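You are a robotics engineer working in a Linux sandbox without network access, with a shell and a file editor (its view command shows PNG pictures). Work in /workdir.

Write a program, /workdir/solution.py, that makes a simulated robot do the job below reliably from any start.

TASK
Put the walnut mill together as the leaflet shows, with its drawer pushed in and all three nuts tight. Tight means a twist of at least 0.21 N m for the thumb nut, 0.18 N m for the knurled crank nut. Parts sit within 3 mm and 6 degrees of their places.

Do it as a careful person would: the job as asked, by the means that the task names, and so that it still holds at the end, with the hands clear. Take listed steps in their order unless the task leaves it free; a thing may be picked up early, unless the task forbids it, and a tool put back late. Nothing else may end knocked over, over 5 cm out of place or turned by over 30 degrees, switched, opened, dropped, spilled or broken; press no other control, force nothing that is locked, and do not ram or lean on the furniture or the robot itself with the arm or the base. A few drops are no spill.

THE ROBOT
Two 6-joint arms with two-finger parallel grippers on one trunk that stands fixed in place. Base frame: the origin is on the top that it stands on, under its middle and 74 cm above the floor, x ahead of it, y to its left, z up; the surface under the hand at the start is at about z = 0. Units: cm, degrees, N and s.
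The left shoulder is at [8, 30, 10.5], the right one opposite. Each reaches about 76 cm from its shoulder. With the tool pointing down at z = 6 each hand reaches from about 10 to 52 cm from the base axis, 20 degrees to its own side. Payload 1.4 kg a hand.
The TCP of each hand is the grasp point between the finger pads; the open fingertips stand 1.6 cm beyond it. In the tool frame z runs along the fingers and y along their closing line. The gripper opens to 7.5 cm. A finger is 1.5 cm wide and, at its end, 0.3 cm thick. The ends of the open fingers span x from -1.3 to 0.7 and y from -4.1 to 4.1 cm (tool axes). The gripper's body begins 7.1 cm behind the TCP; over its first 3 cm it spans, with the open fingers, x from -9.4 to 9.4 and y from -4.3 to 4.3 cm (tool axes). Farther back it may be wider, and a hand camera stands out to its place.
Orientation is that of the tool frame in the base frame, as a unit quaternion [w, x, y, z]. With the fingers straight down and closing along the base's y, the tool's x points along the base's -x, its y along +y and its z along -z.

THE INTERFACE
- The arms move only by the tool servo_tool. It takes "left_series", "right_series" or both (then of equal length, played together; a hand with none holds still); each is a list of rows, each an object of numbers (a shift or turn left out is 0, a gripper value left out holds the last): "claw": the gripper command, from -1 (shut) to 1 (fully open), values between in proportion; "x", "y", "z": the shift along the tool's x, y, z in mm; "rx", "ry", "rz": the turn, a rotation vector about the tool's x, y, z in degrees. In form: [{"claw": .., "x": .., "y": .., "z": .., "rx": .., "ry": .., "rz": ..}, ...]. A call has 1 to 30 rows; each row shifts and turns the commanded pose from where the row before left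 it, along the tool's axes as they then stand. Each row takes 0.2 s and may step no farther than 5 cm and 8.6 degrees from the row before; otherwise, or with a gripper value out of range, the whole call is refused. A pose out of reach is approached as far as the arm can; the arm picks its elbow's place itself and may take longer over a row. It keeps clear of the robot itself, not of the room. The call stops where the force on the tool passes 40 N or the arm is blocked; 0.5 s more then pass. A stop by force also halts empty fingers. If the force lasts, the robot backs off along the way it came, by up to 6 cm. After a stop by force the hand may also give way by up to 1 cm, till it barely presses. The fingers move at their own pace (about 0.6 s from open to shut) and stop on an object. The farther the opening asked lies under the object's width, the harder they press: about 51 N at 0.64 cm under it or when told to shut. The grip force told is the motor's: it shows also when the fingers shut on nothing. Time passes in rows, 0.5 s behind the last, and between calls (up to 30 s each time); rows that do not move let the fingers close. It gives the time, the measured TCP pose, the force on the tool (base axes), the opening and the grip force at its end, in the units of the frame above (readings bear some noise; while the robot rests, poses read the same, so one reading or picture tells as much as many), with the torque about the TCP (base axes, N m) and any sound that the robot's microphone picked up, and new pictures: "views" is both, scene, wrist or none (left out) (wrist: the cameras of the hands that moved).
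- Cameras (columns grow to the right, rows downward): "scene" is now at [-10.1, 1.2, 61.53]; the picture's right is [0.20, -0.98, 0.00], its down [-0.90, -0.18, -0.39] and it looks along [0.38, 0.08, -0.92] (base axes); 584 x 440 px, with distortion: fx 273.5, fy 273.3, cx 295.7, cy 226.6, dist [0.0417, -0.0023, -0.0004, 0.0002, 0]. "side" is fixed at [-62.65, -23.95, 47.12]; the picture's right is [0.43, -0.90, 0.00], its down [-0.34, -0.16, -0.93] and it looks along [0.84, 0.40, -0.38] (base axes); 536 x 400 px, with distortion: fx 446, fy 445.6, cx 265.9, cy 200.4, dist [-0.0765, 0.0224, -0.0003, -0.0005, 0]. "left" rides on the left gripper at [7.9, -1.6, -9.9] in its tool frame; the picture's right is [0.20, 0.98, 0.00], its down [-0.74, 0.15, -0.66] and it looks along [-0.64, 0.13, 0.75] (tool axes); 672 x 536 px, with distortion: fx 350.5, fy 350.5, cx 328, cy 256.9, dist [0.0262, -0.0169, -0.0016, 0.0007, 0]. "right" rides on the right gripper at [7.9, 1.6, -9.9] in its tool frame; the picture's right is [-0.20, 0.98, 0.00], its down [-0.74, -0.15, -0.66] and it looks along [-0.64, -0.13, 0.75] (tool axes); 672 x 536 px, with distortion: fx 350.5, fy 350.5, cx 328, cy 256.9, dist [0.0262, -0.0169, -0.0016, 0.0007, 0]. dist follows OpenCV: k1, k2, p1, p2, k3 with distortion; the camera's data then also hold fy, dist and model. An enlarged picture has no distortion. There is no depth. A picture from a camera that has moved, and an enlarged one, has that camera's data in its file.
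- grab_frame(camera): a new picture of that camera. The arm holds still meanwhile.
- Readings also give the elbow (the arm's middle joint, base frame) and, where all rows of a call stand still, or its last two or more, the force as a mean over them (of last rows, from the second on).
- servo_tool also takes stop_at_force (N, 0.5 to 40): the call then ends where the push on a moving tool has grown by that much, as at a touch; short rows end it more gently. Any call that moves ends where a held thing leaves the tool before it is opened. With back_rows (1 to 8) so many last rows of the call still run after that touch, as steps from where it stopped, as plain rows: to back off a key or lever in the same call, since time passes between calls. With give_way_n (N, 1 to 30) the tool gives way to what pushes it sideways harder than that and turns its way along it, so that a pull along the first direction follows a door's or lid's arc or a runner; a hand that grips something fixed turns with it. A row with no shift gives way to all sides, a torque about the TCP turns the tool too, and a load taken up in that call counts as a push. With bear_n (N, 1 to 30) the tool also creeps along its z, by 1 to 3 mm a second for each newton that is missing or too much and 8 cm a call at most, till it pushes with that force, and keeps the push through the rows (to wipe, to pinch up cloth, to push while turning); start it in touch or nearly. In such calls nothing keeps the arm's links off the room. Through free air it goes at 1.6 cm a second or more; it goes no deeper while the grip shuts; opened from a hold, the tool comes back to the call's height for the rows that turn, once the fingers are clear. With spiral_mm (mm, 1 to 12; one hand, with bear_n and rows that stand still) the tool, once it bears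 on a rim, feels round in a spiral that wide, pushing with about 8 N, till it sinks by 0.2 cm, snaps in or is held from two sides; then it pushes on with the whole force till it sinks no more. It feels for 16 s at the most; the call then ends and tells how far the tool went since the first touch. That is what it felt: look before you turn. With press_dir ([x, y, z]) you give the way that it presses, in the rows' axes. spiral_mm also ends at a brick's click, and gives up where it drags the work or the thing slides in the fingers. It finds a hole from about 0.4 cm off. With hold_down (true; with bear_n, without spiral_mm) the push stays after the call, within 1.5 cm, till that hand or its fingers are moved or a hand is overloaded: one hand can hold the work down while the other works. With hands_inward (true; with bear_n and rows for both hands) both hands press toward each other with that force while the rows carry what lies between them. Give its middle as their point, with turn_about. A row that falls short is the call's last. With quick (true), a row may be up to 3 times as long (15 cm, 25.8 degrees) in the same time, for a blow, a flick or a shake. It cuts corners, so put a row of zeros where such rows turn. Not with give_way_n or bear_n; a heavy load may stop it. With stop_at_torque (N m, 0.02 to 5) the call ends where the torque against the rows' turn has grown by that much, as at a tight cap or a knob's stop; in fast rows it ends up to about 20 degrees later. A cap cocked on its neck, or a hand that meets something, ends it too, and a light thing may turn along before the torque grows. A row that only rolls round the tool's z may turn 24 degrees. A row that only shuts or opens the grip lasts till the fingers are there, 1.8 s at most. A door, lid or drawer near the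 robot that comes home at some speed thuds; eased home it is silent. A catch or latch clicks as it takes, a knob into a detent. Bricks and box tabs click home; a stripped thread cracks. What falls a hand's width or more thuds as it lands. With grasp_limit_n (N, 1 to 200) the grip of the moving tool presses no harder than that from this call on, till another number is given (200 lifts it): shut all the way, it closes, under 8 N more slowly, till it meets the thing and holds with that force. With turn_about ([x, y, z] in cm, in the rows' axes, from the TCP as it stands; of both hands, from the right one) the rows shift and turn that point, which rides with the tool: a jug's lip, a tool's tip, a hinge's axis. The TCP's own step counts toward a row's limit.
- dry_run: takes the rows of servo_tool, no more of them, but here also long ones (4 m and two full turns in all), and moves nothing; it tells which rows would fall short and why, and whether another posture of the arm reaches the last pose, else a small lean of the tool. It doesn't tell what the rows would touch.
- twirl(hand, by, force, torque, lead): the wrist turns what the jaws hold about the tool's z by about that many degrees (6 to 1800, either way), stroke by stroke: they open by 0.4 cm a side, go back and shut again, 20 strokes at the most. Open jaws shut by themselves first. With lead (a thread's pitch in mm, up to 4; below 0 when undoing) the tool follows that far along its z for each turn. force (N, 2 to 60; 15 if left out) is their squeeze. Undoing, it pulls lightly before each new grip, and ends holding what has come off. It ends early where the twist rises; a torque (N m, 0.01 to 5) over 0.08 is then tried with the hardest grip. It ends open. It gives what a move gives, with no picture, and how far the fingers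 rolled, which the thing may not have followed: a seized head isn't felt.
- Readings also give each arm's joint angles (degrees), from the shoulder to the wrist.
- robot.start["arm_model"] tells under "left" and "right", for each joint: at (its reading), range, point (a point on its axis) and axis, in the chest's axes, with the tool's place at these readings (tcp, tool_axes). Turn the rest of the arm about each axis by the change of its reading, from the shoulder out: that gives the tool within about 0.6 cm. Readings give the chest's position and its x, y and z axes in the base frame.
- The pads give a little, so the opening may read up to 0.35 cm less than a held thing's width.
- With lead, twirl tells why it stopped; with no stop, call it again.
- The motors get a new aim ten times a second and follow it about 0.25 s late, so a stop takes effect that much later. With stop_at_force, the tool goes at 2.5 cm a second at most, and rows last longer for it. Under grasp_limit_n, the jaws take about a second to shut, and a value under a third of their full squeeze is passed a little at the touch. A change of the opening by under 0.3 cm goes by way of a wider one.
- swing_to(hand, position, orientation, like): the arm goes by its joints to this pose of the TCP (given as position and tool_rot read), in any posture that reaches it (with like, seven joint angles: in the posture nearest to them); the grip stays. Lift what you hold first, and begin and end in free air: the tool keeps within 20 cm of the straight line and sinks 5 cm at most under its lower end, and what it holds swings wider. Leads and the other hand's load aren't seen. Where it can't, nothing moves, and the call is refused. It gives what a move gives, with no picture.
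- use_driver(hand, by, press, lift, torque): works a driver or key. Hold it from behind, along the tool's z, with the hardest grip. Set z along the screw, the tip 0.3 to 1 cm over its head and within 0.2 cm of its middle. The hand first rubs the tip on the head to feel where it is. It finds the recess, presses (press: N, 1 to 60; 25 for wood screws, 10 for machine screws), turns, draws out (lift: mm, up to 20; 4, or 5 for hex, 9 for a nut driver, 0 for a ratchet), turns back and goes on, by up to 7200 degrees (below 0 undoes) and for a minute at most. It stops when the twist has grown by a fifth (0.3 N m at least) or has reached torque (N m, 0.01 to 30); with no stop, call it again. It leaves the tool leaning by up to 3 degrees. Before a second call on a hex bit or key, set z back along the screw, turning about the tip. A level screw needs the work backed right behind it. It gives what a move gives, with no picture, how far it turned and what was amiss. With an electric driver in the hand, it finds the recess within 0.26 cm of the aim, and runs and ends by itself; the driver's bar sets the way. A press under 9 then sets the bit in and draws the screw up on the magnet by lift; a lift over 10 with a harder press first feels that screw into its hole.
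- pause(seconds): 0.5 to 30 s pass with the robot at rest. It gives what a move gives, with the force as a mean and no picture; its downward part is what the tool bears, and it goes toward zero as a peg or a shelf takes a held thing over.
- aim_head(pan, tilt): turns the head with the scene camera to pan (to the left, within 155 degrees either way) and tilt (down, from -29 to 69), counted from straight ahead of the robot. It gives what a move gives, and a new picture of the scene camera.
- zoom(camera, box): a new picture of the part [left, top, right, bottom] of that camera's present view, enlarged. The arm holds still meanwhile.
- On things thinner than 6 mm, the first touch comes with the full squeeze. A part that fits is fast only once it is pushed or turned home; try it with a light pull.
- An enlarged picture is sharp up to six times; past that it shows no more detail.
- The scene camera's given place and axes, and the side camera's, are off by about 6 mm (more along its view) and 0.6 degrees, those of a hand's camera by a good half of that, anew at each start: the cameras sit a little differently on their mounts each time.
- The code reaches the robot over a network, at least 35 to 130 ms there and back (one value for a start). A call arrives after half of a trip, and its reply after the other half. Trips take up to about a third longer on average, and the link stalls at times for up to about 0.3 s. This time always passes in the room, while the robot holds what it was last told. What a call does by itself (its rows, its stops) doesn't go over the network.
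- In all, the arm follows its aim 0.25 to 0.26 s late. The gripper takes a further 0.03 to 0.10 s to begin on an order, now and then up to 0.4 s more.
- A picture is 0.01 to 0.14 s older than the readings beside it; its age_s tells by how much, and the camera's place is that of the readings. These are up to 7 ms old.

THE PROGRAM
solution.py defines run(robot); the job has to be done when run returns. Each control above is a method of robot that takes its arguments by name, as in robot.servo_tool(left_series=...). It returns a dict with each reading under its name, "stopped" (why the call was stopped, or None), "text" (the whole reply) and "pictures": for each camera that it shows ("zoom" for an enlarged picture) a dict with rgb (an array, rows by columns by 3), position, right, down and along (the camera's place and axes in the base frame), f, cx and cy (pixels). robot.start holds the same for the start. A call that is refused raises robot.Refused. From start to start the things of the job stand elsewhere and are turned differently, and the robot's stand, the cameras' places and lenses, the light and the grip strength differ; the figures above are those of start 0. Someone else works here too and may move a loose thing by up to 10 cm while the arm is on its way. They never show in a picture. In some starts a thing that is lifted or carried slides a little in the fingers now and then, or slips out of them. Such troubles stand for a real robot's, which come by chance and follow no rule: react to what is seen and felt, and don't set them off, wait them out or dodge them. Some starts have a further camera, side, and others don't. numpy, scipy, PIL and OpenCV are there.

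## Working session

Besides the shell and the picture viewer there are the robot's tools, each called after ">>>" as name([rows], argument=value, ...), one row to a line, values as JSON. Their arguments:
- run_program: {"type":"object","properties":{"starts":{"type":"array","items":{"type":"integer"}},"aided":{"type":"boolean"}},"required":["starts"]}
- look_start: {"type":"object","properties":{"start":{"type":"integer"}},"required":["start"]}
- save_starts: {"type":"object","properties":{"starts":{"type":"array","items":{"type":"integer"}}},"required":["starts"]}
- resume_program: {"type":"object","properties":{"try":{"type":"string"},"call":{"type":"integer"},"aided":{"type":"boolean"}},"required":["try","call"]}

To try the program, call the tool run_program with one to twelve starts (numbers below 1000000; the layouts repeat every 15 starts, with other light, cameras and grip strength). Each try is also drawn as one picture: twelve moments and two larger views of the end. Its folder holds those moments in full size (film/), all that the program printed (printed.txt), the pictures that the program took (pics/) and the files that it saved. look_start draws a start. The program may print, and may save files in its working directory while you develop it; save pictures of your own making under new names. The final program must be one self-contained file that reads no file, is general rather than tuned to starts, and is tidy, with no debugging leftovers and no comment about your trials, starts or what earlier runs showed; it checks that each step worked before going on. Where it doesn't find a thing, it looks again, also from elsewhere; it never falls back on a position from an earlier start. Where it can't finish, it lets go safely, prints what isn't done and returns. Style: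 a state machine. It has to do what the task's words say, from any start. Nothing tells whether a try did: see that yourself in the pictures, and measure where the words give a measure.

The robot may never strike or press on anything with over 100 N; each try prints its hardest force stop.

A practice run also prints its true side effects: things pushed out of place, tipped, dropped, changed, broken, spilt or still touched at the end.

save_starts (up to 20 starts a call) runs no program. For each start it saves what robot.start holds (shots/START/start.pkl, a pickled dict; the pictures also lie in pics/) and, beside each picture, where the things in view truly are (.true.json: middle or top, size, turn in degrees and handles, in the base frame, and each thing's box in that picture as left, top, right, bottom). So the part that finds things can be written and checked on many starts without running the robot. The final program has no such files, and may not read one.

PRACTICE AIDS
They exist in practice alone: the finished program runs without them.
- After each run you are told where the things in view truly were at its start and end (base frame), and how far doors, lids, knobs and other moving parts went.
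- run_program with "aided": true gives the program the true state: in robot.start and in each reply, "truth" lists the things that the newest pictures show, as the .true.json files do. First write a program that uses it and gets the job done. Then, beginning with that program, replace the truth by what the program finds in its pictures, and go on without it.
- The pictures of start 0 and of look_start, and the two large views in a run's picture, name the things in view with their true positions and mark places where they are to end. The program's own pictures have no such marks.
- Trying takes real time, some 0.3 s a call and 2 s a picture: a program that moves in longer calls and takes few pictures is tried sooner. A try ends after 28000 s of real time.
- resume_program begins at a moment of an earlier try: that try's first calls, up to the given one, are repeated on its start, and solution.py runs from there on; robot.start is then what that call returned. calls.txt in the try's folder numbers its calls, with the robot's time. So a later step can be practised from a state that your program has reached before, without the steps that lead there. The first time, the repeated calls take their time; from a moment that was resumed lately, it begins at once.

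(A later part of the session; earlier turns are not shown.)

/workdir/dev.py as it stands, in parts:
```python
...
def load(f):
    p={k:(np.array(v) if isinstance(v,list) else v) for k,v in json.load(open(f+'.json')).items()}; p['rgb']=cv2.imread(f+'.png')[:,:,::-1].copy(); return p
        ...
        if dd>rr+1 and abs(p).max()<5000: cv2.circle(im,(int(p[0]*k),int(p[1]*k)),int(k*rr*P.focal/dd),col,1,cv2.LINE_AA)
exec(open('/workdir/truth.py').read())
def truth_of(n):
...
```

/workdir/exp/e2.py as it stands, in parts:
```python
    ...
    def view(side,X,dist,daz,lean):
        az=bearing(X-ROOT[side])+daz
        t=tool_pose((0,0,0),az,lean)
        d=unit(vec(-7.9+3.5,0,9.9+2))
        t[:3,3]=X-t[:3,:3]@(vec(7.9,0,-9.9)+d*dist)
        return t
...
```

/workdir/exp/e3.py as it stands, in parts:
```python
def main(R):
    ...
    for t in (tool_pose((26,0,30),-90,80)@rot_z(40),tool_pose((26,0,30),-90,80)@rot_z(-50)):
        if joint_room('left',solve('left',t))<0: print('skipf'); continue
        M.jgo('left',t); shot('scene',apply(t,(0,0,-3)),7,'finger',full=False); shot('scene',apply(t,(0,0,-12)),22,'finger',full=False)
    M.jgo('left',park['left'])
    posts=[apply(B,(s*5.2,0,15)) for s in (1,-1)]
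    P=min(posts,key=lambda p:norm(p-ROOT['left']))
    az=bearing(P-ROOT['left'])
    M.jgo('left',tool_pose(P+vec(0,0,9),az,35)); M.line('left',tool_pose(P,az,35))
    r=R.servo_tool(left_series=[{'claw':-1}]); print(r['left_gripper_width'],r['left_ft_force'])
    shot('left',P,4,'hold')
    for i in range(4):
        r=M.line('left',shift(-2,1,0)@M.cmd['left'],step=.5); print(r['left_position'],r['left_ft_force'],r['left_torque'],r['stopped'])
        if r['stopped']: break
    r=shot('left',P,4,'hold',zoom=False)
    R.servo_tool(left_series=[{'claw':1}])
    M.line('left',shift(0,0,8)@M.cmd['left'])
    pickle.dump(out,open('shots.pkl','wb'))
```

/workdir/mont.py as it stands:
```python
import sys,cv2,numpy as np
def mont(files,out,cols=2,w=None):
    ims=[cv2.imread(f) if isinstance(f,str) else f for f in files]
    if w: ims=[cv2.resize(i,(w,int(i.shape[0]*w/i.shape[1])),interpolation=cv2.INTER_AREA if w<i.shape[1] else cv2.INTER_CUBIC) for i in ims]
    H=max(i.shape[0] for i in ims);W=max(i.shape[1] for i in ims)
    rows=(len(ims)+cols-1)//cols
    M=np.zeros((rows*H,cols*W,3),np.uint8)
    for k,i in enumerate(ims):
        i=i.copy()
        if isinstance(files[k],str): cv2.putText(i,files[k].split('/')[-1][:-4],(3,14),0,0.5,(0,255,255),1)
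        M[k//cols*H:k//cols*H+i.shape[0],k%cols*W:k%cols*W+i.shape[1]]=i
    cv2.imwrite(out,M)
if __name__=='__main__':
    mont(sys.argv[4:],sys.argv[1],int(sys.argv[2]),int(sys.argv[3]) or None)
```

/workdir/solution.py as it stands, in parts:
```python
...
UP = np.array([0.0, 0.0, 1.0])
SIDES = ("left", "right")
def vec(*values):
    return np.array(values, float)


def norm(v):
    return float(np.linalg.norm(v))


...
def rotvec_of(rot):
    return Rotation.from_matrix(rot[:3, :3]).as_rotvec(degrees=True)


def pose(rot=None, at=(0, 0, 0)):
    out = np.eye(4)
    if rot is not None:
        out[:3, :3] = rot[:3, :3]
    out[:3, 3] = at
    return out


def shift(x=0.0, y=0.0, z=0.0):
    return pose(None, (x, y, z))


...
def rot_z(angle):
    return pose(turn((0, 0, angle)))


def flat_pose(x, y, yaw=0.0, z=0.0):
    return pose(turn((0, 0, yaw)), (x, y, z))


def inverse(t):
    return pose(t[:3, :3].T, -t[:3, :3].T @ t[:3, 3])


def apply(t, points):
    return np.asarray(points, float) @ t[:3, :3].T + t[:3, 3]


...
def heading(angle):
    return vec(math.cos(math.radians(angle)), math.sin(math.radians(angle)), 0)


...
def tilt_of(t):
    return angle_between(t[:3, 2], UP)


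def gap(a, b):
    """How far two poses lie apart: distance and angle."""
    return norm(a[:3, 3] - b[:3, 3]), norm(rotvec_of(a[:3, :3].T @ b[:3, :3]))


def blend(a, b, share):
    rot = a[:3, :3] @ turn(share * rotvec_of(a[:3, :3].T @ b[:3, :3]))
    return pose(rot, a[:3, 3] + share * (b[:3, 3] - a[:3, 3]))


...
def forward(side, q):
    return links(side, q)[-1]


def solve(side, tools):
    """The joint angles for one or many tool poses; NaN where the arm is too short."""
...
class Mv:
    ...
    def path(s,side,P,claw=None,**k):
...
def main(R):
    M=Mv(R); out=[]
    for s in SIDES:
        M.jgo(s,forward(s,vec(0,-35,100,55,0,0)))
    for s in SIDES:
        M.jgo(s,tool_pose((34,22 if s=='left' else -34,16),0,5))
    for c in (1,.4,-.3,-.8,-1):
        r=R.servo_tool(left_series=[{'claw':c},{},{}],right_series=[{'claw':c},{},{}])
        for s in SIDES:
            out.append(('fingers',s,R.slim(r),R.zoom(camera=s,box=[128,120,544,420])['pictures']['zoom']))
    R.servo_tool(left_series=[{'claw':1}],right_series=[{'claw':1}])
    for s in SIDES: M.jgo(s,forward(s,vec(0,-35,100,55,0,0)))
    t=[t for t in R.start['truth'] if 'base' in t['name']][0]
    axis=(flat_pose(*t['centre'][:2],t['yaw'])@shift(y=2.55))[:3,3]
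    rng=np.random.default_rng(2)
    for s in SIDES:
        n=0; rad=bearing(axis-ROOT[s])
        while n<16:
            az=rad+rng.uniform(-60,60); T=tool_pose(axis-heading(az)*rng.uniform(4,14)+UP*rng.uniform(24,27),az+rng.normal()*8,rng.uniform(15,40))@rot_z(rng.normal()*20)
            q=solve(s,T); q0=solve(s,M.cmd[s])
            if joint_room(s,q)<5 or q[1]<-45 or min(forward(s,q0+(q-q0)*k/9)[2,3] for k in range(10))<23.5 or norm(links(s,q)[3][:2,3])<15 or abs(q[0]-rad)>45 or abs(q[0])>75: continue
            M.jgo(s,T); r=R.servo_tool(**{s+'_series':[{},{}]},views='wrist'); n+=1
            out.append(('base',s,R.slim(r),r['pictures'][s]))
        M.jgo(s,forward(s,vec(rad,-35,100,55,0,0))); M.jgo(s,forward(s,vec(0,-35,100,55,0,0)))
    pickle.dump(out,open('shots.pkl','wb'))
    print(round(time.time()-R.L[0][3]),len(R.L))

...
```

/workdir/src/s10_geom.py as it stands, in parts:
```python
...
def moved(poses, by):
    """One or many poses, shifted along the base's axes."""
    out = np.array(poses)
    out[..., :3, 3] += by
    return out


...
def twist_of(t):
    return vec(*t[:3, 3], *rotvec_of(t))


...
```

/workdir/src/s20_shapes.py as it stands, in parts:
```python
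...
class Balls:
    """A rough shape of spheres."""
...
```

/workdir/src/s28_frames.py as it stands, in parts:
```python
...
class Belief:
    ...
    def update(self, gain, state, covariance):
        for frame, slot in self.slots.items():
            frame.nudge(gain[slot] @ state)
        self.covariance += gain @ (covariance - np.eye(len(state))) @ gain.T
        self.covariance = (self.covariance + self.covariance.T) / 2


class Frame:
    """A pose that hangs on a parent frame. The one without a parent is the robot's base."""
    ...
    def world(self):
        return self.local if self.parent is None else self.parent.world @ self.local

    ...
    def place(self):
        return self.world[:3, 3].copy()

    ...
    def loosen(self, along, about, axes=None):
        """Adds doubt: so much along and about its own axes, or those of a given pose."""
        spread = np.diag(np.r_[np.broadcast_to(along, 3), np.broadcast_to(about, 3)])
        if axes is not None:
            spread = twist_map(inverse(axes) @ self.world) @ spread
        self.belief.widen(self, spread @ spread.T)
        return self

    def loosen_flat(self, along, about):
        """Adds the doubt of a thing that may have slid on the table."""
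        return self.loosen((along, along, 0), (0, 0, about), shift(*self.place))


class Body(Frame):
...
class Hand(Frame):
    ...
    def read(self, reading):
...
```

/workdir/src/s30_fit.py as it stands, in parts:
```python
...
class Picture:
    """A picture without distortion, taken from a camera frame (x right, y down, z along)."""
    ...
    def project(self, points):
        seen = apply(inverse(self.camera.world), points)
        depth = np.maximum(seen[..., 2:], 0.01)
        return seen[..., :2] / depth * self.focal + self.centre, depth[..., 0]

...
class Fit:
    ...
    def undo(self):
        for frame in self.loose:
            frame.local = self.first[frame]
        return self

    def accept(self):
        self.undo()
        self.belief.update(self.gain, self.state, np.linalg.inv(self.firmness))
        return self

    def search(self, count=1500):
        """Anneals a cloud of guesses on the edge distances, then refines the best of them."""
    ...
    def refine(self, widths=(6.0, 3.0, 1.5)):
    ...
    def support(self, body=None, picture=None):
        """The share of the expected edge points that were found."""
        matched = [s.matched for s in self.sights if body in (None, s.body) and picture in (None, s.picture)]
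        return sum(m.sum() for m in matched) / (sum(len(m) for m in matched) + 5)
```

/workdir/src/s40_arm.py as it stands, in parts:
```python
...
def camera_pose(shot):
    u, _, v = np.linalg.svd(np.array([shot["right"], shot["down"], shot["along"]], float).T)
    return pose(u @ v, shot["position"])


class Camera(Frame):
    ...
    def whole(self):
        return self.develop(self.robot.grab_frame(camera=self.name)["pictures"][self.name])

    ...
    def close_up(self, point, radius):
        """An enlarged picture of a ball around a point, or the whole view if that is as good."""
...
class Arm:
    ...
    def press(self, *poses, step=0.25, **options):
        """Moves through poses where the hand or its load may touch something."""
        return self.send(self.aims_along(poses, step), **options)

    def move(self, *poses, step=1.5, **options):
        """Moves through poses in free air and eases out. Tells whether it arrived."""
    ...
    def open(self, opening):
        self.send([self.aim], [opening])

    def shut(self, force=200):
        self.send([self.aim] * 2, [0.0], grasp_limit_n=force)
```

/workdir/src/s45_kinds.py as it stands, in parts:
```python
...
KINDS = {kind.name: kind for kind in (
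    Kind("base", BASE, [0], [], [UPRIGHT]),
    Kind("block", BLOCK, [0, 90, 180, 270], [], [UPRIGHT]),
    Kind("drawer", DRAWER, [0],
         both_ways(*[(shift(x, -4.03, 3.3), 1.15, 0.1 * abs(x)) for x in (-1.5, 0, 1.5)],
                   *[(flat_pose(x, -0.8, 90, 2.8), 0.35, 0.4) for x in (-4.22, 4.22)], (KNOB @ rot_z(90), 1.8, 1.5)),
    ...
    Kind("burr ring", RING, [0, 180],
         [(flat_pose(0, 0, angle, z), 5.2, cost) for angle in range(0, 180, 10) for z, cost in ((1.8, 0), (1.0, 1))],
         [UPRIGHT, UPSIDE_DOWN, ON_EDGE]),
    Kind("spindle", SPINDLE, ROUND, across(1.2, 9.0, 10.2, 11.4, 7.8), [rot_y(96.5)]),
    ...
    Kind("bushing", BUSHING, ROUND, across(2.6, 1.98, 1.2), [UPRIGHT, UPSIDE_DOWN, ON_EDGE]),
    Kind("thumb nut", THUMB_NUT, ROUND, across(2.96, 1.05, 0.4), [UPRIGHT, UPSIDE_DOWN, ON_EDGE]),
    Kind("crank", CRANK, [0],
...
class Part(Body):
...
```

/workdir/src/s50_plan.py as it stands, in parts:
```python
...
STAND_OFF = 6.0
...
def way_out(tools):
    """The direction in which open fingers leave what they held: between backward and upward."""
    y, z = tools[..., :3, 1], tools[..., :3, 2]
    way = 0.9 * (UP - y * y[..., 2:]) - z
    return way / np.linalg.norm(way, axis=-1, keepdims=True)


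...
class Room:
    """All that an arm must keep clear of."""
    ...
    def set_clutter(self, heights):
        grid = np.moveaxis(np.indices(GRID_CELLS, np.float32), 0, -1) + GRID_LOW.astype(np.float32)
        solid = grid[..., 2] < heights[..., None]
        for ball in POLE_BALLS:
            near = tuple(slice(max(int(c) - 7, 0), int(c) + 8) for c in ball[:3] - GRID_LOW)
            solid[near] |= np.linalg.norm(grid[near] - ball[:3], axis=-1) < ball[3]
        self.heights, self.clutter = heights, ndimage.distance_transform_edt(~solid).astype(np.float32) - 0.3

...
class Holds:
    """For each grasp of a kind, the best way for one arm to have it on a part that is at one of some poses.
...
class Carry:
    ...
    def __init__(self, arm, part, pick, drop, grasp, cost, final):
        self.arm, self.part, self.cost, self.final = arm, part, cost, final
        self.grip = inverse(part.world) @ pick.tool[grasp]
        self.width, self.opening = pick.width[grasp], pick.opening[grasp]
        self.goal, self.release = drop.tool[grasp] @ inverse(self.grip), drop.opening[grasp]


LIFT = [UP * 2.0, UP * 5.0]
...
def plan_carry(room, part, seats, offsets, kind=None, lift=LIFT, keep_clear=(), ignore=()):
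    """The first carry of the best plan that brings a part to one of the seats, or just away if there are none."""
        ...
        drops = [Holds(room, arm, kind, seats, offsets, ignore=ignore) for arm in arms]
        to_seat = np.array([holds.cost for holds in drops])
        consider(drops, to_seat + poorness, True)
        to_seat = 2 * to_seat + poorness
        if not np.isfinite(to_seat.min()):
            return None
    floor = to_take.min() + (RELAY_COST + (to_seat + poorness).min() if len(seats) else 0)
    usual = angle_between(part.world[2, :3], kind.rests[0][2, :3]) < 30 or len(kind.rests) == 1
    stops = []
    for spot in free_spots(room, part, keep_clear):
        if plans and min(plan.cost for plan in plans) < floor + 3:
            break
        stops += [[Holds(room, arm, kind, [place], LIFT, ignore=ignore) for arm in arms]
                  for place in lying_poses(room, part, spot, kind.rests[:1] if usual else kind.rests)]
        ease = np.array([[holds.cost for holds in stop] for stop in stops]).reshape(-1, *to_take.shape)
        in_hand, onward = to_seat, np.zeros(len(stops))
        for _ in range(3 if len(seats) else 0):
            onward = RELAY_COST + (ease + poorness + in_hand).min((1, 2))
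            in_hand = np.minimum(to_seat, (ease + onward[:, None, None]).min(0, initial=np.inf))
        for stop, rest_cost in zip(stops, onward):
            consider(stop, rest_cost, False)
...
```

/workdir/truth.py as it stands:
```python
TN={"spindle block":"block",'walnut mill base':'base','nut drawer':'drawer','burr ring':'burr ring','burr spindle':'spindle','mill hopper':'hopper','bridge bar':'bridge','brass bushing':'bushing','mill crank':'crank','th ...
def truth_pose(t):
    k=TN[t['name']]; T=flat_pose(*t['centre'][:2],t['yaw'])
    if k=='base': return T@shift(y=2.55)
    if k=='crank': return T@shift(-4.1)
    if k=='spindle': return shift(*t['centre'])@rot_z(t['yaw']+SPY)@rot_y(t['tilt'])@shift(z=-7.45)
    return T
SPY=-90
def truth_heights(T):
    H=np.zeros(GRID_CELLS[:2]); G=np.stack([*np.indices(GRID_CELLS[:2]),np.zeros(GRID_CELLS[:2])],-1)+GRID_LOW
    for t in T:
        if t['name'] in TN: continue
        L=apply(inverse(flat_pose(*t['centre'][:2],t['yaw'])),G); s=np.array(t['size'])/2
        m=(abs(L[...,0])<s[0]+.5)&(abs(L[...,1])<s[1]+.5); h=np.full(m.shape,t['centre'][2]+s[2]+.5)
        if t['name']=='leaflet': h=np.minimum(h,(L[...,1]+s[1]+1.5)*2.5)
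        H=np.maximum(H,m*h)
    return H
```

```bash
cd /workdir && python3 - <<'EOF'
p='src/s45_kinds.py'; s=open(p).read()
s=s.replace("""         [(flat_pose(0, 0, angle, z), 5.2, cost) for angle in range(0, 180, 10) for z, cost in ((1.8, 0), (1.0, 1))],
""","""         [(flat_pose(0, 0, angle, 1.8), 5.2, 0.0) for angle in range(0, 180, 15)]
         + [(rot_z(angle) @ shift(0, y, 1.8), 0.75, 0.7) for angle in range(0, 180, 15) for y in (-2.22, 2.22)]
         + [(shift(z=0.6) @ rot_z(90), 5.2, 1.0)],
""")
open(p,'w').write(s)
p='src/s50_plan.py'; s=open(p).read()
s=s.replace("""    stops = []
    for spot in free_spots""","""    wanted = (to_take < to_take.min() + 2) | (to_seat < to_seat.min() + 3) | (not usual)
    stops = []
    for spot in free_spots""").replace("[[Holds(room, arm, kind, [place], LIFT, ignore=ignore) for arm in arms]","[[Holds(room, arm, kind, [place], LIFT[1:], some, ignore) for arm, some in zip(arms, wanted)]")
s=s.replace("""        self.goal, self.release = drop.tool[grasp] @ inverse(self.grip), drop.opening[grasp]""","""        self.goal, self.release = drop.tool[grasp] @ inverse(self.grip), drop.opening[grasp]""")
open(p,'w').write(s)
EOF
cat > src/s70_skills.py <<'EOF'


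# ----------------------------------------------------------------------------
# Skills: looking, travelling, taking, lowering and letting go.
# ----------------------------------------------------------------------------

SEEN = 0.42


class Setback(Exception):
    """A step did not go as it should."""


class Worker:
    def __init__(self, robot):
        self.robot = robot
        self.table = Frame()
        self.arms = {side: Arm(robot, side, self.table) for side in SIDES}
        self.head = Frame(self.table, camera_pose(robot.start["pictures"]["scene"]))
        self.scene = Camera(robot, "scene", self.head, np.eye(4)).loosen((0.4, 0.4, 0.7), 0.45)
        self.parts = [Part(KINDS[name], self.table) for name in (*KINDS, "thumb nut")]
        self.mill = self.part("base")
        self.room = Room(self.arms, self.parts)

    def part(self, name):
        return next(part for part in self.parts if part.kind.name == name)

    def partner(self, arm):
        return next(other for other in self.arms.values() if other is not arm)

    @property
    def occluders(self):
        own = [body for arm in self.arms.values() for body in (*arm.fingers.values(), arm.bulk)]
        pole = Body(Balls(POLE_BALLS[:, :3], POLE_BALLS[:, 3] - 0.4), self.table)
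        return [part for part in self.parts if part.found] + own + [pole]

    def turn_head(self, pan, tilt):
        shot = self.robot.aim_head(pan=pan, tilt=tilt)["pictures"]["scene"]
        self.head.local = camera_pose(shot)
        self.scene.loosen(0.03, 0.1)

    def calibrate(self, arm):
        """Finds the hand camera's true place from how it sees the fingers."""
        for opening in (FULL_OPENING, 4.0):
            arm.open(opening)
            picture = arm.camera.close_up(apply(arm.hand.world, (0, 0, -1)), 5.0)
            fit = Fit([(picture, finger) for finger in arm.fingers.values()]).search()
            fit.accept() if fit.support() > SEEN else fit.undo()

    def match(self, pictures, needed, extra=()):
        """Fits the needed bodies, and what else shows, to pictures. Tells whether the needed ones are there."""
        fit = Fit([(picture, body) for picture in pictures for body in (*needed, *extra)], self.occluders).search()
        if min(fit.support(body) for body in needed) < SEEN:
            fit.undo()
            return False
        fit.sights = [sight for sight in fit.sights if sight.body in needed or sight.matched.mean() > SEEN]
        fit.refine((1.5,)).accept()
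        return True

    def views(self, arm, point, radius, wide=True):
        """Pictures of a point from the head and from a hand."""
        pictures = [self.scene.close_up(point, radius + 2), arm.camera.close_up(point, radius)]
        if wide and pictures[-1].focal > 1.5 * arm.camera.view.focal:
            pictures.append(arm.camera.whole())
        return pictures

    def see(self, arm, part, point=None, radius=None, wide=True):
        """Looks at a part and what is around it. Tells whether it is about where it was thought to be."""
        point = part.middle if point is None else point
        pictures = self.views(arm, point, radius or part.shape.radius + 1.5, wide)
        extra = [other for other in self.parts if other.found and other is not part and norm(other.middle - point) < 30]
        self.mill.loosen_flat(0.02, 0.1)
        for along, about in ((0.02, 0.2), (0.25, 3.0), (0.6, 9.0)):
            if part.parent is self.table:
                part.loosen_flat(along, about)
            else:
                part.loosen(along, about, shift(*(arm.pad if arm.held is part else part.middle)))
            if self.match(pictures, [part], [*extra, *arm.fingers.values()]):
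                return True
        return False

    def travel(self, arm, goal, opening=None):
        """Goes through the air to a pose."""
        route = self.room.route(arm, solve(arm.side, goal))
        if route is None:
            raise Setback(f"the {arm.side} arm finds no clear way")
        poses = []
        for a, b in zip(route, route[1:]):
            count = math.ceil(max(abs(b - a).max() / 5, gap(forward(arm.side, a), forward(arm.side, b))[0] / 2.6)) + 1
            share = np.arange(1, count + 1) / count
            poses += list(forward(arm.side, a + np.outer(share - 0.08 * np.sin(2 * math.pi * share), b - a)))
        if not arm.move(*poses, step=4.5, openings=[None] * (len(poses) // 2) + [opening]):
            raise Setback(f"the {arm.side} arm was stopped on its way")

    def park(self, arm):
        if abs(arm.posture - self.room.rest[arm.side]).max() > 8:
            self.travel(arm, forward(arm.side, self.room.rest[arm.side]))

    def settle(self, arm, goal, point=PAD, within=0.04):
        """Corrects the small errors that the joints' friction leaves at a point of the tool."""
        for _ in range(5):
            if norm((apply(goal, point) - apply(arm.hand.world, point)) * (1, 1, 0.5)) < within:
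                return
            arm.move(blend(arm.hand.world, goal, 0.8))

    def reach(self, arm, part, grip, opening):
        """Brings the open fingers around a part."""

        def before(back):
            return moved(part.world @ grip, back * way_out(part.world @ grip))

        self.travel(arm, before(STAND_OFF), opening)
        for back, radius in ((1.8, 6.0), (0.0, 4.0)):
            if not self.see(arm, part, radius=max(radius, part.shape.radius + 1), wide=back > 0):
                raise Setback(f"the {part.kind.name} is not where it was")
            if not arm.move(before(back + 0.4 * STAND_OFF * (back > 0)), before(back)):
                raise Setback(f"the fingers met something beside the {part.kind.name}")
        self.settle(arm, before(0), within=0.08)

    def grasp(self, arm, part, width):
        arm.shut()
        if not -0.45 < arm.width - width < 0.35:
            raise Setback(f"the fingers missed the {part.kind.name}")
        arm.held = part.put(arm.hand).loosen(0.12, 1.5, arm.hand.world @ shift(*PAD))

    def lift(self, arm, offset):
        arm.move(moved(arm.hand.world, offset))
        if not self.see(arm, arm.held, wide=False):
            raise Setback(f"the {arm.held.kind.name} is not in the hand")

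    def let_go(self, arm, parent, opening):
        """Opens the fingers and draws them away."""
        if arm.held:
            arm.held.put(parent)
            arm.held = None
        arm.open(opening)
        tool = arm.hand.world
        arm.move(moved(tool, way_out(tool)), moved(tool, STAND_OFF * way_out(tool)))

    def lower(self, arm, seat, gates, mouth):
        """Lowers the held part to its seat. At each gate, a height above the seat, a close fit begins."""
        part = arm.held

        def tool_at(height, aside=0 * UP):
            return moved(seat.world, UP * height + aside) @ inverse(part.local)

        def height():
            return part.place[2] - seat.place[2]

        for gate, play in gates:
            for attempt in range(4):
                for above in (0.9, 0.3):
                    if above < 0.5 or height() > gate + 1.5 or attempt:
                        arm.move(tool_at(gate + above), step=0.8)
                    if not self.see(arm, part, part.place + UP * 0.3, mouth, wide=above > 0.5):
                        raise Setback(f"the {part.kind.name} is not in the hand")
                self.settle(arm, tool_at(gate + 0.2), part.local[:3, 3], within=max(0.4 * play, 0.03))
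                arm.press(tool_at(gate - 0.5), step=0.15)
                for radius in (0.15, 0.3):
                    if height() < gate - 0.25:
                        break
                    ring = [heading(a) * radius * min(1, a / 180, (720 - a) / 180) for a in range(45, 721, 45)]
                    arm.press(*[tool_at(gate - 0.5, aside) for aside in ring])
                if height() < gate - 0.25:
                    break
            else:
                raise Setback(f"the {part.kind.name} does not go on")
        arm.press(tool_at(-0.2), step=0.3)
EOF
cat > src/s80_job.py <<'EOF'


# ----------------------------------------------------------------------------
# The job, as a state machine. Each state returns the next one.
# ----------------------------------------------------------------------------


class Step:
    """One step of the leaflet: a part goes to a seat on a holder, through gates (height, play)."""

    def __init__(self, name, holder, seat, gates, mouth):
        self.name, self.holder, self.seat, self.gates, self.mouth = name, holder, seat, gates, mouth
        self.hover = gates[0][0] + 1.3 if gates else 0.0


STEPS = (
    Step("drawer", "base", shift(0, -2.2, 1.5), (), 8.0),
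    Step("burr ring", "base", shift(z=9.6), ((0.8, 0.1),), 4.5),
    Step("spindle", "base", shift(z=6.4), ((5.2, 1.0), (2.1, 0.2), (1.2, 0.05)), 7.0),
    Step("hopper", "burr ring", shift(z=0.8), ((10.9, 0.6), (1.2, 0.08)), 6.0),
    Step("bridge", "base", shift(z=15.8), ((5.5, 0.3), (3.0, 0.08)), 7.0),
    Step("bushing", "spindle", shift(z=9.4), ((5.5, 0.3), (3.9, 0.08), (3.2, 0.05), (1.0, 0.09)), 3.0),
    Step("thumb nut", "base", shift(POSTS[0], 0, 16.8), ((2.0, 0.08),), 2.8),
    Step("thumb nut", "base", shift(POSTS[1], 0, 16.8), ((2.0, 0.08),), 2.8),
    Step("crank", "spindle", shift(z=12.6), ((2.3, 0.13), (0.7, 0.03)), 3.0),
    Step("crank nut", "spindle", shift(z=13.4), ((1.5, 0.08),), 2.8))


class Job(Worker):
    def __init__(self, robot):
        super().__init__(robot)
        self.done = 0
        self.carry = self.seat = None

    @property
    def step(self):
        return STEPS[self.done]

    def prepare(self):
        for arm in self.arms.values():
            self.calibrate(arm)
        self.turn_head(0, 60)
        return self.survey

    def choose(self):
        step = self.step
        loose = [part for part in self.parts if part.kind.name == step.name and part.parent is self.table]
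        holder = self.part(step.holder)
        offsets = [UP * height for height in np.linspace(0, step.hover, 2 + int(step.hover / 4))]
        plans = [plan_carry(self.room, part, [holder.world @ step.seat], offsets) for part in loose]
        self.carry = min(filter(None, plans), key=lambda plan: plan.cost)
        self.seat = Frame(holder).put(holder if self.carry.final else self.table, self.carry.goal)
        return self.fetch

    def fetch(self):
        carry = self.carry
        self.park(self.partner(carry.arm))
        self.reach(carry.arm, carry.part, carry.grip, carry.opening)
        self.grasp(carry.arm, carry.part, carry.width)
        self.lift(carry.arm, LIFT[-1])
        return self.insert if carry.final else self.set_down

    def set_down(self):
        arm, part = self.carry.arm, self.carry.part
        self.travel(arm, moved(self.seat.world, LIFT[-1]) @ inverse(part.local))
        for height in (1.5, 0.15):
            self.see(arm, part)
            arm.move(moved(self.seat.world, UP * height) @ inverse(part.local))
        arm.press(moved(self.seat.world, UP * -0.15) @ inverse(part.local))
        self.let_go(arm, self.table, self.carry.release)
        part.put(self.table, self.seat.world).loosen_flat(0.3, 3)
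        self.see(arm, part)
        return self.choose

    def insert(self):
        arm, part, step = self.carry.arm, self.carry.part, self.step
        self.travel(arm, moved(self.seat.world, UP * step.hover) @ inverse(part.local))
        self.lower(arm, self.seat, step.gates, step.mouth)
        self.let_go(arm, self.mill, self.carry.release)
        part.loosen(0.15, 1.5)
        self.see(arm, part)
        self.done += 1
        return self.choose
EOF
cat > hooks.py <<'EOF'

# ---- development hooks ----
import pickle,sys,os,traceback,types,re
exec(open('/workdir/truth.py').read())
np.set_printoptions(precision=2,suppress=True,linewidth=200)
G=globals()
STATIC={**{n:v for n,v in G.items() if isinstance(v,(Shape,Kind))},**{'K'+n:k for n,k in KINDS.items()},**{'F%d'%n:k for n,k in FINGERS.items()},**{'S%d'%n:k for n,k in enumerate(STEPS)}}
class Pk(pickle.Pickler):
    def persistent_id(s,o):
        if isinstance(o,Log): return ('robot',)
        if isinstance(o,type) and G.get(o.__name__) is o and o.__module__==Log.__module__: return ('class',o.__name__)
        if isinstance(o,(Shape,Kind,Step)):
            for n,v in STATIC.items():
                if v is o: return ('static',n)
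        if isinstance(o,np.ndarray) and o.size>200000: return ('big',)
def dump(o,f):
    with open(f,'wb') as h: Pk(h).dump(o)
def undump(f,robot=None):
    class U(pickle.Unpickler):
        def persistent_load(s,p): return robot if p[0]=='robot' else G[p[1]] if p[0]=='class' else STATIC[p[1]] if p[0]=='static' else None
    return U(open(f,'rb')).load()
def _gs(s):
    d={k:v for k,v in s.__dict__.items() if k in('focal','centre','camera','size')}
    if getattr(s,'keep',0): d['png']=cv2.imencode('.png',np.dstack([s.rgb,s.masked]),[cv2.IMWRITE_PNG_COMPRESSION,1])[1].tobytes()
    return d
def _ss(s,d):
    s.__dict__.update(d)
    if 'png' in d: a=cv2.imdecode(np.frombuffer(d['png'],np.uint8),-1); s.rgb=a[...,:3].copy(); s.masked=a[...,3].copy()
    else: s.masked=np.zeros(s.size[::-1],np.uint8)
Picture.__getstate__=_gs; Picture.__setstate__=_ss
class Log:
    n=0; f=None
    def __init__(s,robot): s.r=robot; s.start=robot.start; s.Refused=robot.Refused; s.truth=robot.start.get('truth'); s.L=[]
    def __getattr__(s,n):
        f=getattr(s.r,n)
        def g(**k):
            Log.n+=1; r=f(**k)
            if r.get('truth'): s.truth=r['truth']
            s.L.append((Log.n,n,k,{a:b for a,b in r.items() if a!='pictures'}))
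            for l in r.get('text','').split('\n'):
                if not l.startswith(('left_','right_','clock','chest','head','left joints','right joints','taken')) and 'of its own' not in l: say('  !!',l[:300])
            return r
        return g
def say(*a):
    if Log.f: print(Log.n,*a,file=Log.f,flush=True)
    else: print(*a)
def wrapm(cls,name,after):
    f=getattr(cls,name)
    def g(s,*a,**k): r=f(s,*a,**k); after(s,r,*a,**k); return r
    setattr(cls,name,g)
def _sent(s,r,aims,*a,**k):
    who='<'.join(f.name for f in traceback.extract_stack()[::-1] if f.name not in('g','_sent','send'))
    o=''
    if s.held and JOB.seat: 
        d=inverse(JOB.seat.world)@s.held.world; o=f'off {s.held.place-JOB.seat.place} rot {JOB.seat.world[:3,:3]@rotvec_of(d)}'
    say(' ','<'.join(who.split('<')[:2]),s.side[0],len(aims),'pad',s.pad,'lag',s.lag,'w',s.width,'F',np.array(s.reply[s.side+'_ft_force']),'Tz',s.reply[s.side+'_torque'][2],o)
def drawfit(P,sights,w=480):
    k=w/P.size[0]; im=cv2.resize((255*(P.rgb[:,:,::-1]/255)**.7).astype(np.uint8),None,fx=k,fy=k,interpolation=cv2.INTER_AREA)
    for s in sights:
        if s.picture is not P: continue
        px=(P.project(apply(s.body.world,s.points))[0]+.5)*k-.5
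        for (u,v),m in zip(np.clip(px,-9,9000),s.matched): cv2.circle(im,(int(u*8),int(v*8)),5,(0,255,0) if m else (0,0,255),-1,cv2.LINE_AA,3)
    return cv2.resize(im,(w,int(w*.78)))
def nameof(b): return b.kind.name if hasattr(b,'kind') else 'f'
def hook_match():
    m=Worker.match; last={}
    wrapm(Fit,'refine',lambda s,r,*a: last.update(F=s))
    def g(s,pictures,needed,*a,**k):
        tag=f'{Log.n:04d}'
        if not os.path.exists(f'look/{tag}.pkl'):
            for P in pictures: P.keep=1
            dump((s,pictures,needed,a,k),f'look/{tag}.pkl')
            for P in pictures: P.keep=0
        b=needed[0]; w0=b.world; l0=b.local.copy(); arm=next((x for x in s.arms.values() if x.camera is pictures[-1].camera),s.arms['left']); h0=arm.pad
        r=m(s,pictures,needed,*a,**k); F=last['F']
        cv2.imwrite(f'look/{tag}.jpg',np.hstack([drawfit(P,F.sights) for P in pictures]))
        T=[t for t in (s.robot.truth or []) if TN.get(t['name'])==nameof(b)]; o=''
        if T: t=min(T,key=lambda t:norm(t['centre']-b.middle)); o=f"true-est {t['centre']-b.middle} tilt {t['tilt']}/{tilt_of(b.world):.1f}"
        say('  LOOK',r,' '.join(f'{nameof(x)[:7]}={F.support(x):.2f}' for x in dict.fromkeys([b]+[q.body for q in F.sights]) if x is b or x is s.mill),'/'.join(f'{F.support(b,P):.1f}' for P in pictures),'dhand',arm.pad-h0,'dlocal',twist_of(inverse(l0)@b.local),o)
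        return r
    Worker.match=g
def truth_survey(s):
    T=json.load(open('/workdir/keep/truths.json')); t0=[t for t in s.robot.start['truth'] if 'base' in t['name']][0]
    T=min(T,key=lambda L:sum(norm(np.subtract(t['centre'],t0['centre']))+abs(t['yaw']-t0['yaw']) for t in L if 'base' in t['name']))
    for t in T:
        if t['name'] in TN:
            p=next(p for p in s.parts if p.kind.name==TN[t['name']] and not p.found); p.put(s.table,truth_pose(t)).loosen_flat(.15,1); p.found=True
            if p.kind.name=='spindle': p.loosen(.1,1)
    s.room.set_clutter(truth_heights(T)); s.room.rest={'left':vec(20,-35,100,55,0,0),'right':vec(-20,-35,100,55,0,0)}
    for a in s.arms.values(): s.park(a)
    s.match([s.scene.whole(),s.scene.close_up(s.mill.middle,16)],[s.mill],[p for p in s.parts if p.found and p is not s.mill])
    return s.choose
import json
def run(robot):
    global JOB
    R=Log(robot); Log.f=open('trace.txt','w'); os.makedirs('look',exist_ok=True); os.makedirs('ck',exist_ok=True); t0=time.time()
    cv2.setNumThreads(1)
    wrapm(Arm,'send',_sent); hook_match()
    if CFG.get('truth'): Job.survey=truth_survey; truth_survey.__name__='survey'
    if CFG.get('resume'):
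        f=CFG['resume']; JOB,name=undump(f,R); Log.n=int(re.findall(r'ck/(\d+)',f)[0]); JOB.room.set_clutter(JOB.room.heights)
    else: JOB,name=Job(R),'prepare'; JOB.done=CFG.get('first',0)
    def enter(s,state):
        name=state.__name__; dump((s,name),f'ck/{Log.n:04d}_{name}.pkl'); c=s.carry
        say('STATE',name,STEPS[min(s.done,len(STEPS)-1)].name,f't={time.time()-t0:.0f} cpu={time.process_time():.0f}',f'{c.part.kind.name} {c.arm.side} cost {c.cost:.1f} final {c.final} w {c.width} pad {apply(c.grip,PAD)} q {solve(c.arm.side,c.part.world@c.grip).round()} -> {solve(c.arm.side,c.goal@c.grip).round()}' if name=='fetch' else '')
        if CFG.get('until') and eval(CFG['until']): raise KeyboardInterrupt
    try:
        if 'experiment' in G: experiment(JOB,R)
        elif hasattr(Job,'enter'):
            e=Job.enter; Job.enter=lambda s,state:(enter(s,state),e(s,state))[1]; JOB.work(getattr(JOB,name))
        else:
            state=getattr(JOB,name)
            while state: enter(JOB,state); state=state()
    except KeyboardInterrupt: print('until',JOB.done,round(time.time()-t0))
    except Exception: say(traceback.format_exc()); print(traceback.format_exc()[-400:])
    finally: dump((JOB,'choose'),f'ck/{Log.n:04d}_end.pkl'); pickle.dump(R.L,open('log.pkl','wb'))
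EOF
cat > build.sh <<'EOF'
#!/bin/bash
# usage: build.sh "dict(cfg)" [experiment file]   |  build.sh final
cd /workdir
if [ "$1" = final ]; then cat src/s*.py > solution.py; else { cat src/s*.py hooks.py $2; echo "CFG=$1"; } > solution.py; fi
python3 -m py_compile solution.py && wc -l solution.py
EOF
chmod +x build.sh; python3 - <<'EOF'
exec(open('/workdir/dev.py').read())
json.dump([truth_of(n) for n in range(15)],open('/workdir/keep/truths.json','w')); print([sum(t['name'] in TN for t in truth_of(n)) for n in range(15)])
EOF
./build.sh "dict(truth=1,first=1,until='s.done>=6')"
```

```text
[12, 12, 12, 12, 12, 12, 12, 12, 12, 12, 12, 12, 12, 12, 12]
1736 solution.py
```

>>> run_program(starts=[3,7], aided=true)

```text
start 3: the program ran to its end; ended at 169 s after 139 calls; force stops 0; side effects: mill spindle is still touched; picture: runs/012_start3/film.png
truly, at the start (base frame, cm): walnut mill base middle [34.8, 4.0, 9.4], turned 128.0 degrees; nut drawer middle [52.6, 46.2, 2.3], turned -70.0 degrees; burr ring middle [44.8, 30.8, 1.0], turned 67.0 degrees; burr spindle middle [22.1, 20.7, 1.2], turned 120.0 degrees; mill hopper middle [66.4, 17.9, 2.7], turned -32.0 degrees; bridge bar middle [12.7, -13.4, 0.5], turned -14.0 degrees; brass bushing middle [65.0, 40.0, 1.1], turned 149.0 degrees; mill crank middle [-6.1, -9.6, 2.2], turned -27.0 degrees; thumb nut middle [28.9, -25.7, 0.7], turned -150.0 degrees; thumb nut middle [13.9, 9.9, 0.7], turned 34.0 degrees; knurled crank nut middle [44.4, 17.9, 0.7], turned -1.0 degrees; spindle block middle [26.5, -9.5, 1.5], turned -135.0 degrees; bag of walnuts middle [17.0, -42.4, 9.5], turned -147.0 degrees; leaflet middle [53.8, -10.3, 13.3], turned -131.0 degrees; cinnamon tin middle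 [82.7, 23.3, 6.4], turned -124.0 degrees
truly, at the end (base frame, cm): walnut mill base middle [34.8, 4.0, 9.4], turned 128.0 degrees; nut drawer middle [52.6, 46.2, 2.3], turned -70.0 degrees; burr ring middle [32.9, 2.4, 10.8], turned -52.0 degrees; burr spindle middle [33.3, 2.6, 16.0], turned 95.0 degrees; mill hopper middle [66.4, 17.9, 2.7], turned -32.0 degrees; bridge bar middle [12.7, -13.4, 0.5], turned -14.0 degrees; brass bushing middle [65.0, 40.0, 1.1], turned 149.0 degrees; mill crank middle [-6.1, -9.6, 2.2], turned -27.0 degrees; thumb nut middle [28.9, -25.7, 0.7], turned -150.0 degrees; thumb nut middle [13.9, 9.9, 0.7], turned 34.0 degrees; knurled crank nut middle [44.4, 17.9, 0.7], turned -1.0 degrees; spindle block middle [26.5, -9.5, 1.5], turned -135.0 degrees; leaflet middle [53.8, -10.3, 13.3], turned -131.0 degrees; bag of walnuts middle [17.0, -42.4, 9.5], turned -147.0 degrees
n
    while state: enter(JOB,state); state=state()
                                         ~~~~~^^
  File "solution.py", line 1614, in insert
    self.lower(arm, self.seat, step.gates, step.mouth)
    ~~~~~~~~~~^^^^^^^^^^^^^^^^^^^^^^^^^^^^^^^^^^^^^^^^
  File "solution.py", line 1535, in lower
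    raise Setback(f"the {part.kind.name} does not go on")
<run_path>.Setback: the spindle does not go on

start 7: the program ran to its end; ended at 104 s after 84 calls; force stops 0; side effects: mill burr is still touched; picture: runs/012_start7/film.png
truly, at the start (base frame, cm): walnut mill base middle [41.8, 8.0, 9.4], turned 150.0 degrees; nut drawer middle [43.7, 35.6, 2.3], turned -153.0 degrees; burr ring middle [26.3, 25.6, 1.0], turned 71.0 degrees; burr spindle middle [24.8, 14.9, 1.2], turned 127.0 degrees; mill hopper middle [64.3, 29.5, 2.7], turned 124.0 degrees; bridge bar middle [36.6, -27.3, 0.5], turned 169.0 degrees; brass bushing middle [37.0, 25.5, 1.1], turned -28.0 degrees; mill crank middle [13.8, -5.0, 2.2], turned 54.0 degrees; thumb nut middle [16.3, 5.8, 0.7], turned 120.0 degrees; thumb nut middle [6.6, -14.4, 0.7], turned 100.0 degrees; knurled crank nut middle [17.2, 22.9, 0.7], turned -54.0 degrees; bag of walnuts middle [20.5, -38.9, 9.5], turned -147.0 degrees; spindle block middle [30.1, -6.0, 1.5], turned -135.0 degrees; leaflet middle [60.4, -5.5, 13.3], turned -138.0 degrees; tea tin middle [2.5, -59.8, 5.8], turned -124.0 degrees
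truly, at the end (base frame, cm): walnut mill base middle [41.8, 8.0, 9.4], turned 150.0 degrees; nut drawer middle [43.7, 35.6, 2.3], turned -153.0 degrees; burr ring middle [40.8, 5.7, 11.6], turned -29.0 degrees; burr spindle middle [24.8, 14.9, 1.2], turned 127.0 degrees; mill hopper middle [64.3, 29.5, 2.7], turned 124.0 degrees; bridge bar middle [36.6, -27.3, 0.5], turned 169.0 degrees; brass bushing middle [37.0, 25.5, 1.1], turned -28.0 degrees; mill crank middle [13.8, -5.0, 2.2], turned 54.0 degrees; thumb nut middle [16.3, 5.8, 0.7], turned 120.0 degrees; thumb nut middle [6.6, -14.4, 0.7], turned 100.0 degrees; knurled crank nut middle [17.2, 22.9, 0.7], turned -54.0 degrees; spindle block middle [30.1, -6.0, 1.5], turned -135.0 degrees; leaflet middle [60.4, -5.5, 13.3], turned -138.0 degrees; bag of walnuts middle [20.5, -38.9, 9.5], turned -147.0 degrees
    while state: enter(JOB,state); state=state()
                                         ~~~~~^^
  File "solution.py", line 1614, in insert
    self.lower(arm, self.seat, step.gates, step.mouth)
    ~~~~~~~~~~^^^^^^^^^^^^^^^^^^^^^^^^^^^^^^^^^^^^^^^^
  File "solution.py", line 1535, in lower
    raise Setback(f"the {part.kind.name} does not go on")
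<run_path>.Setback: the burr ring does not go on
```

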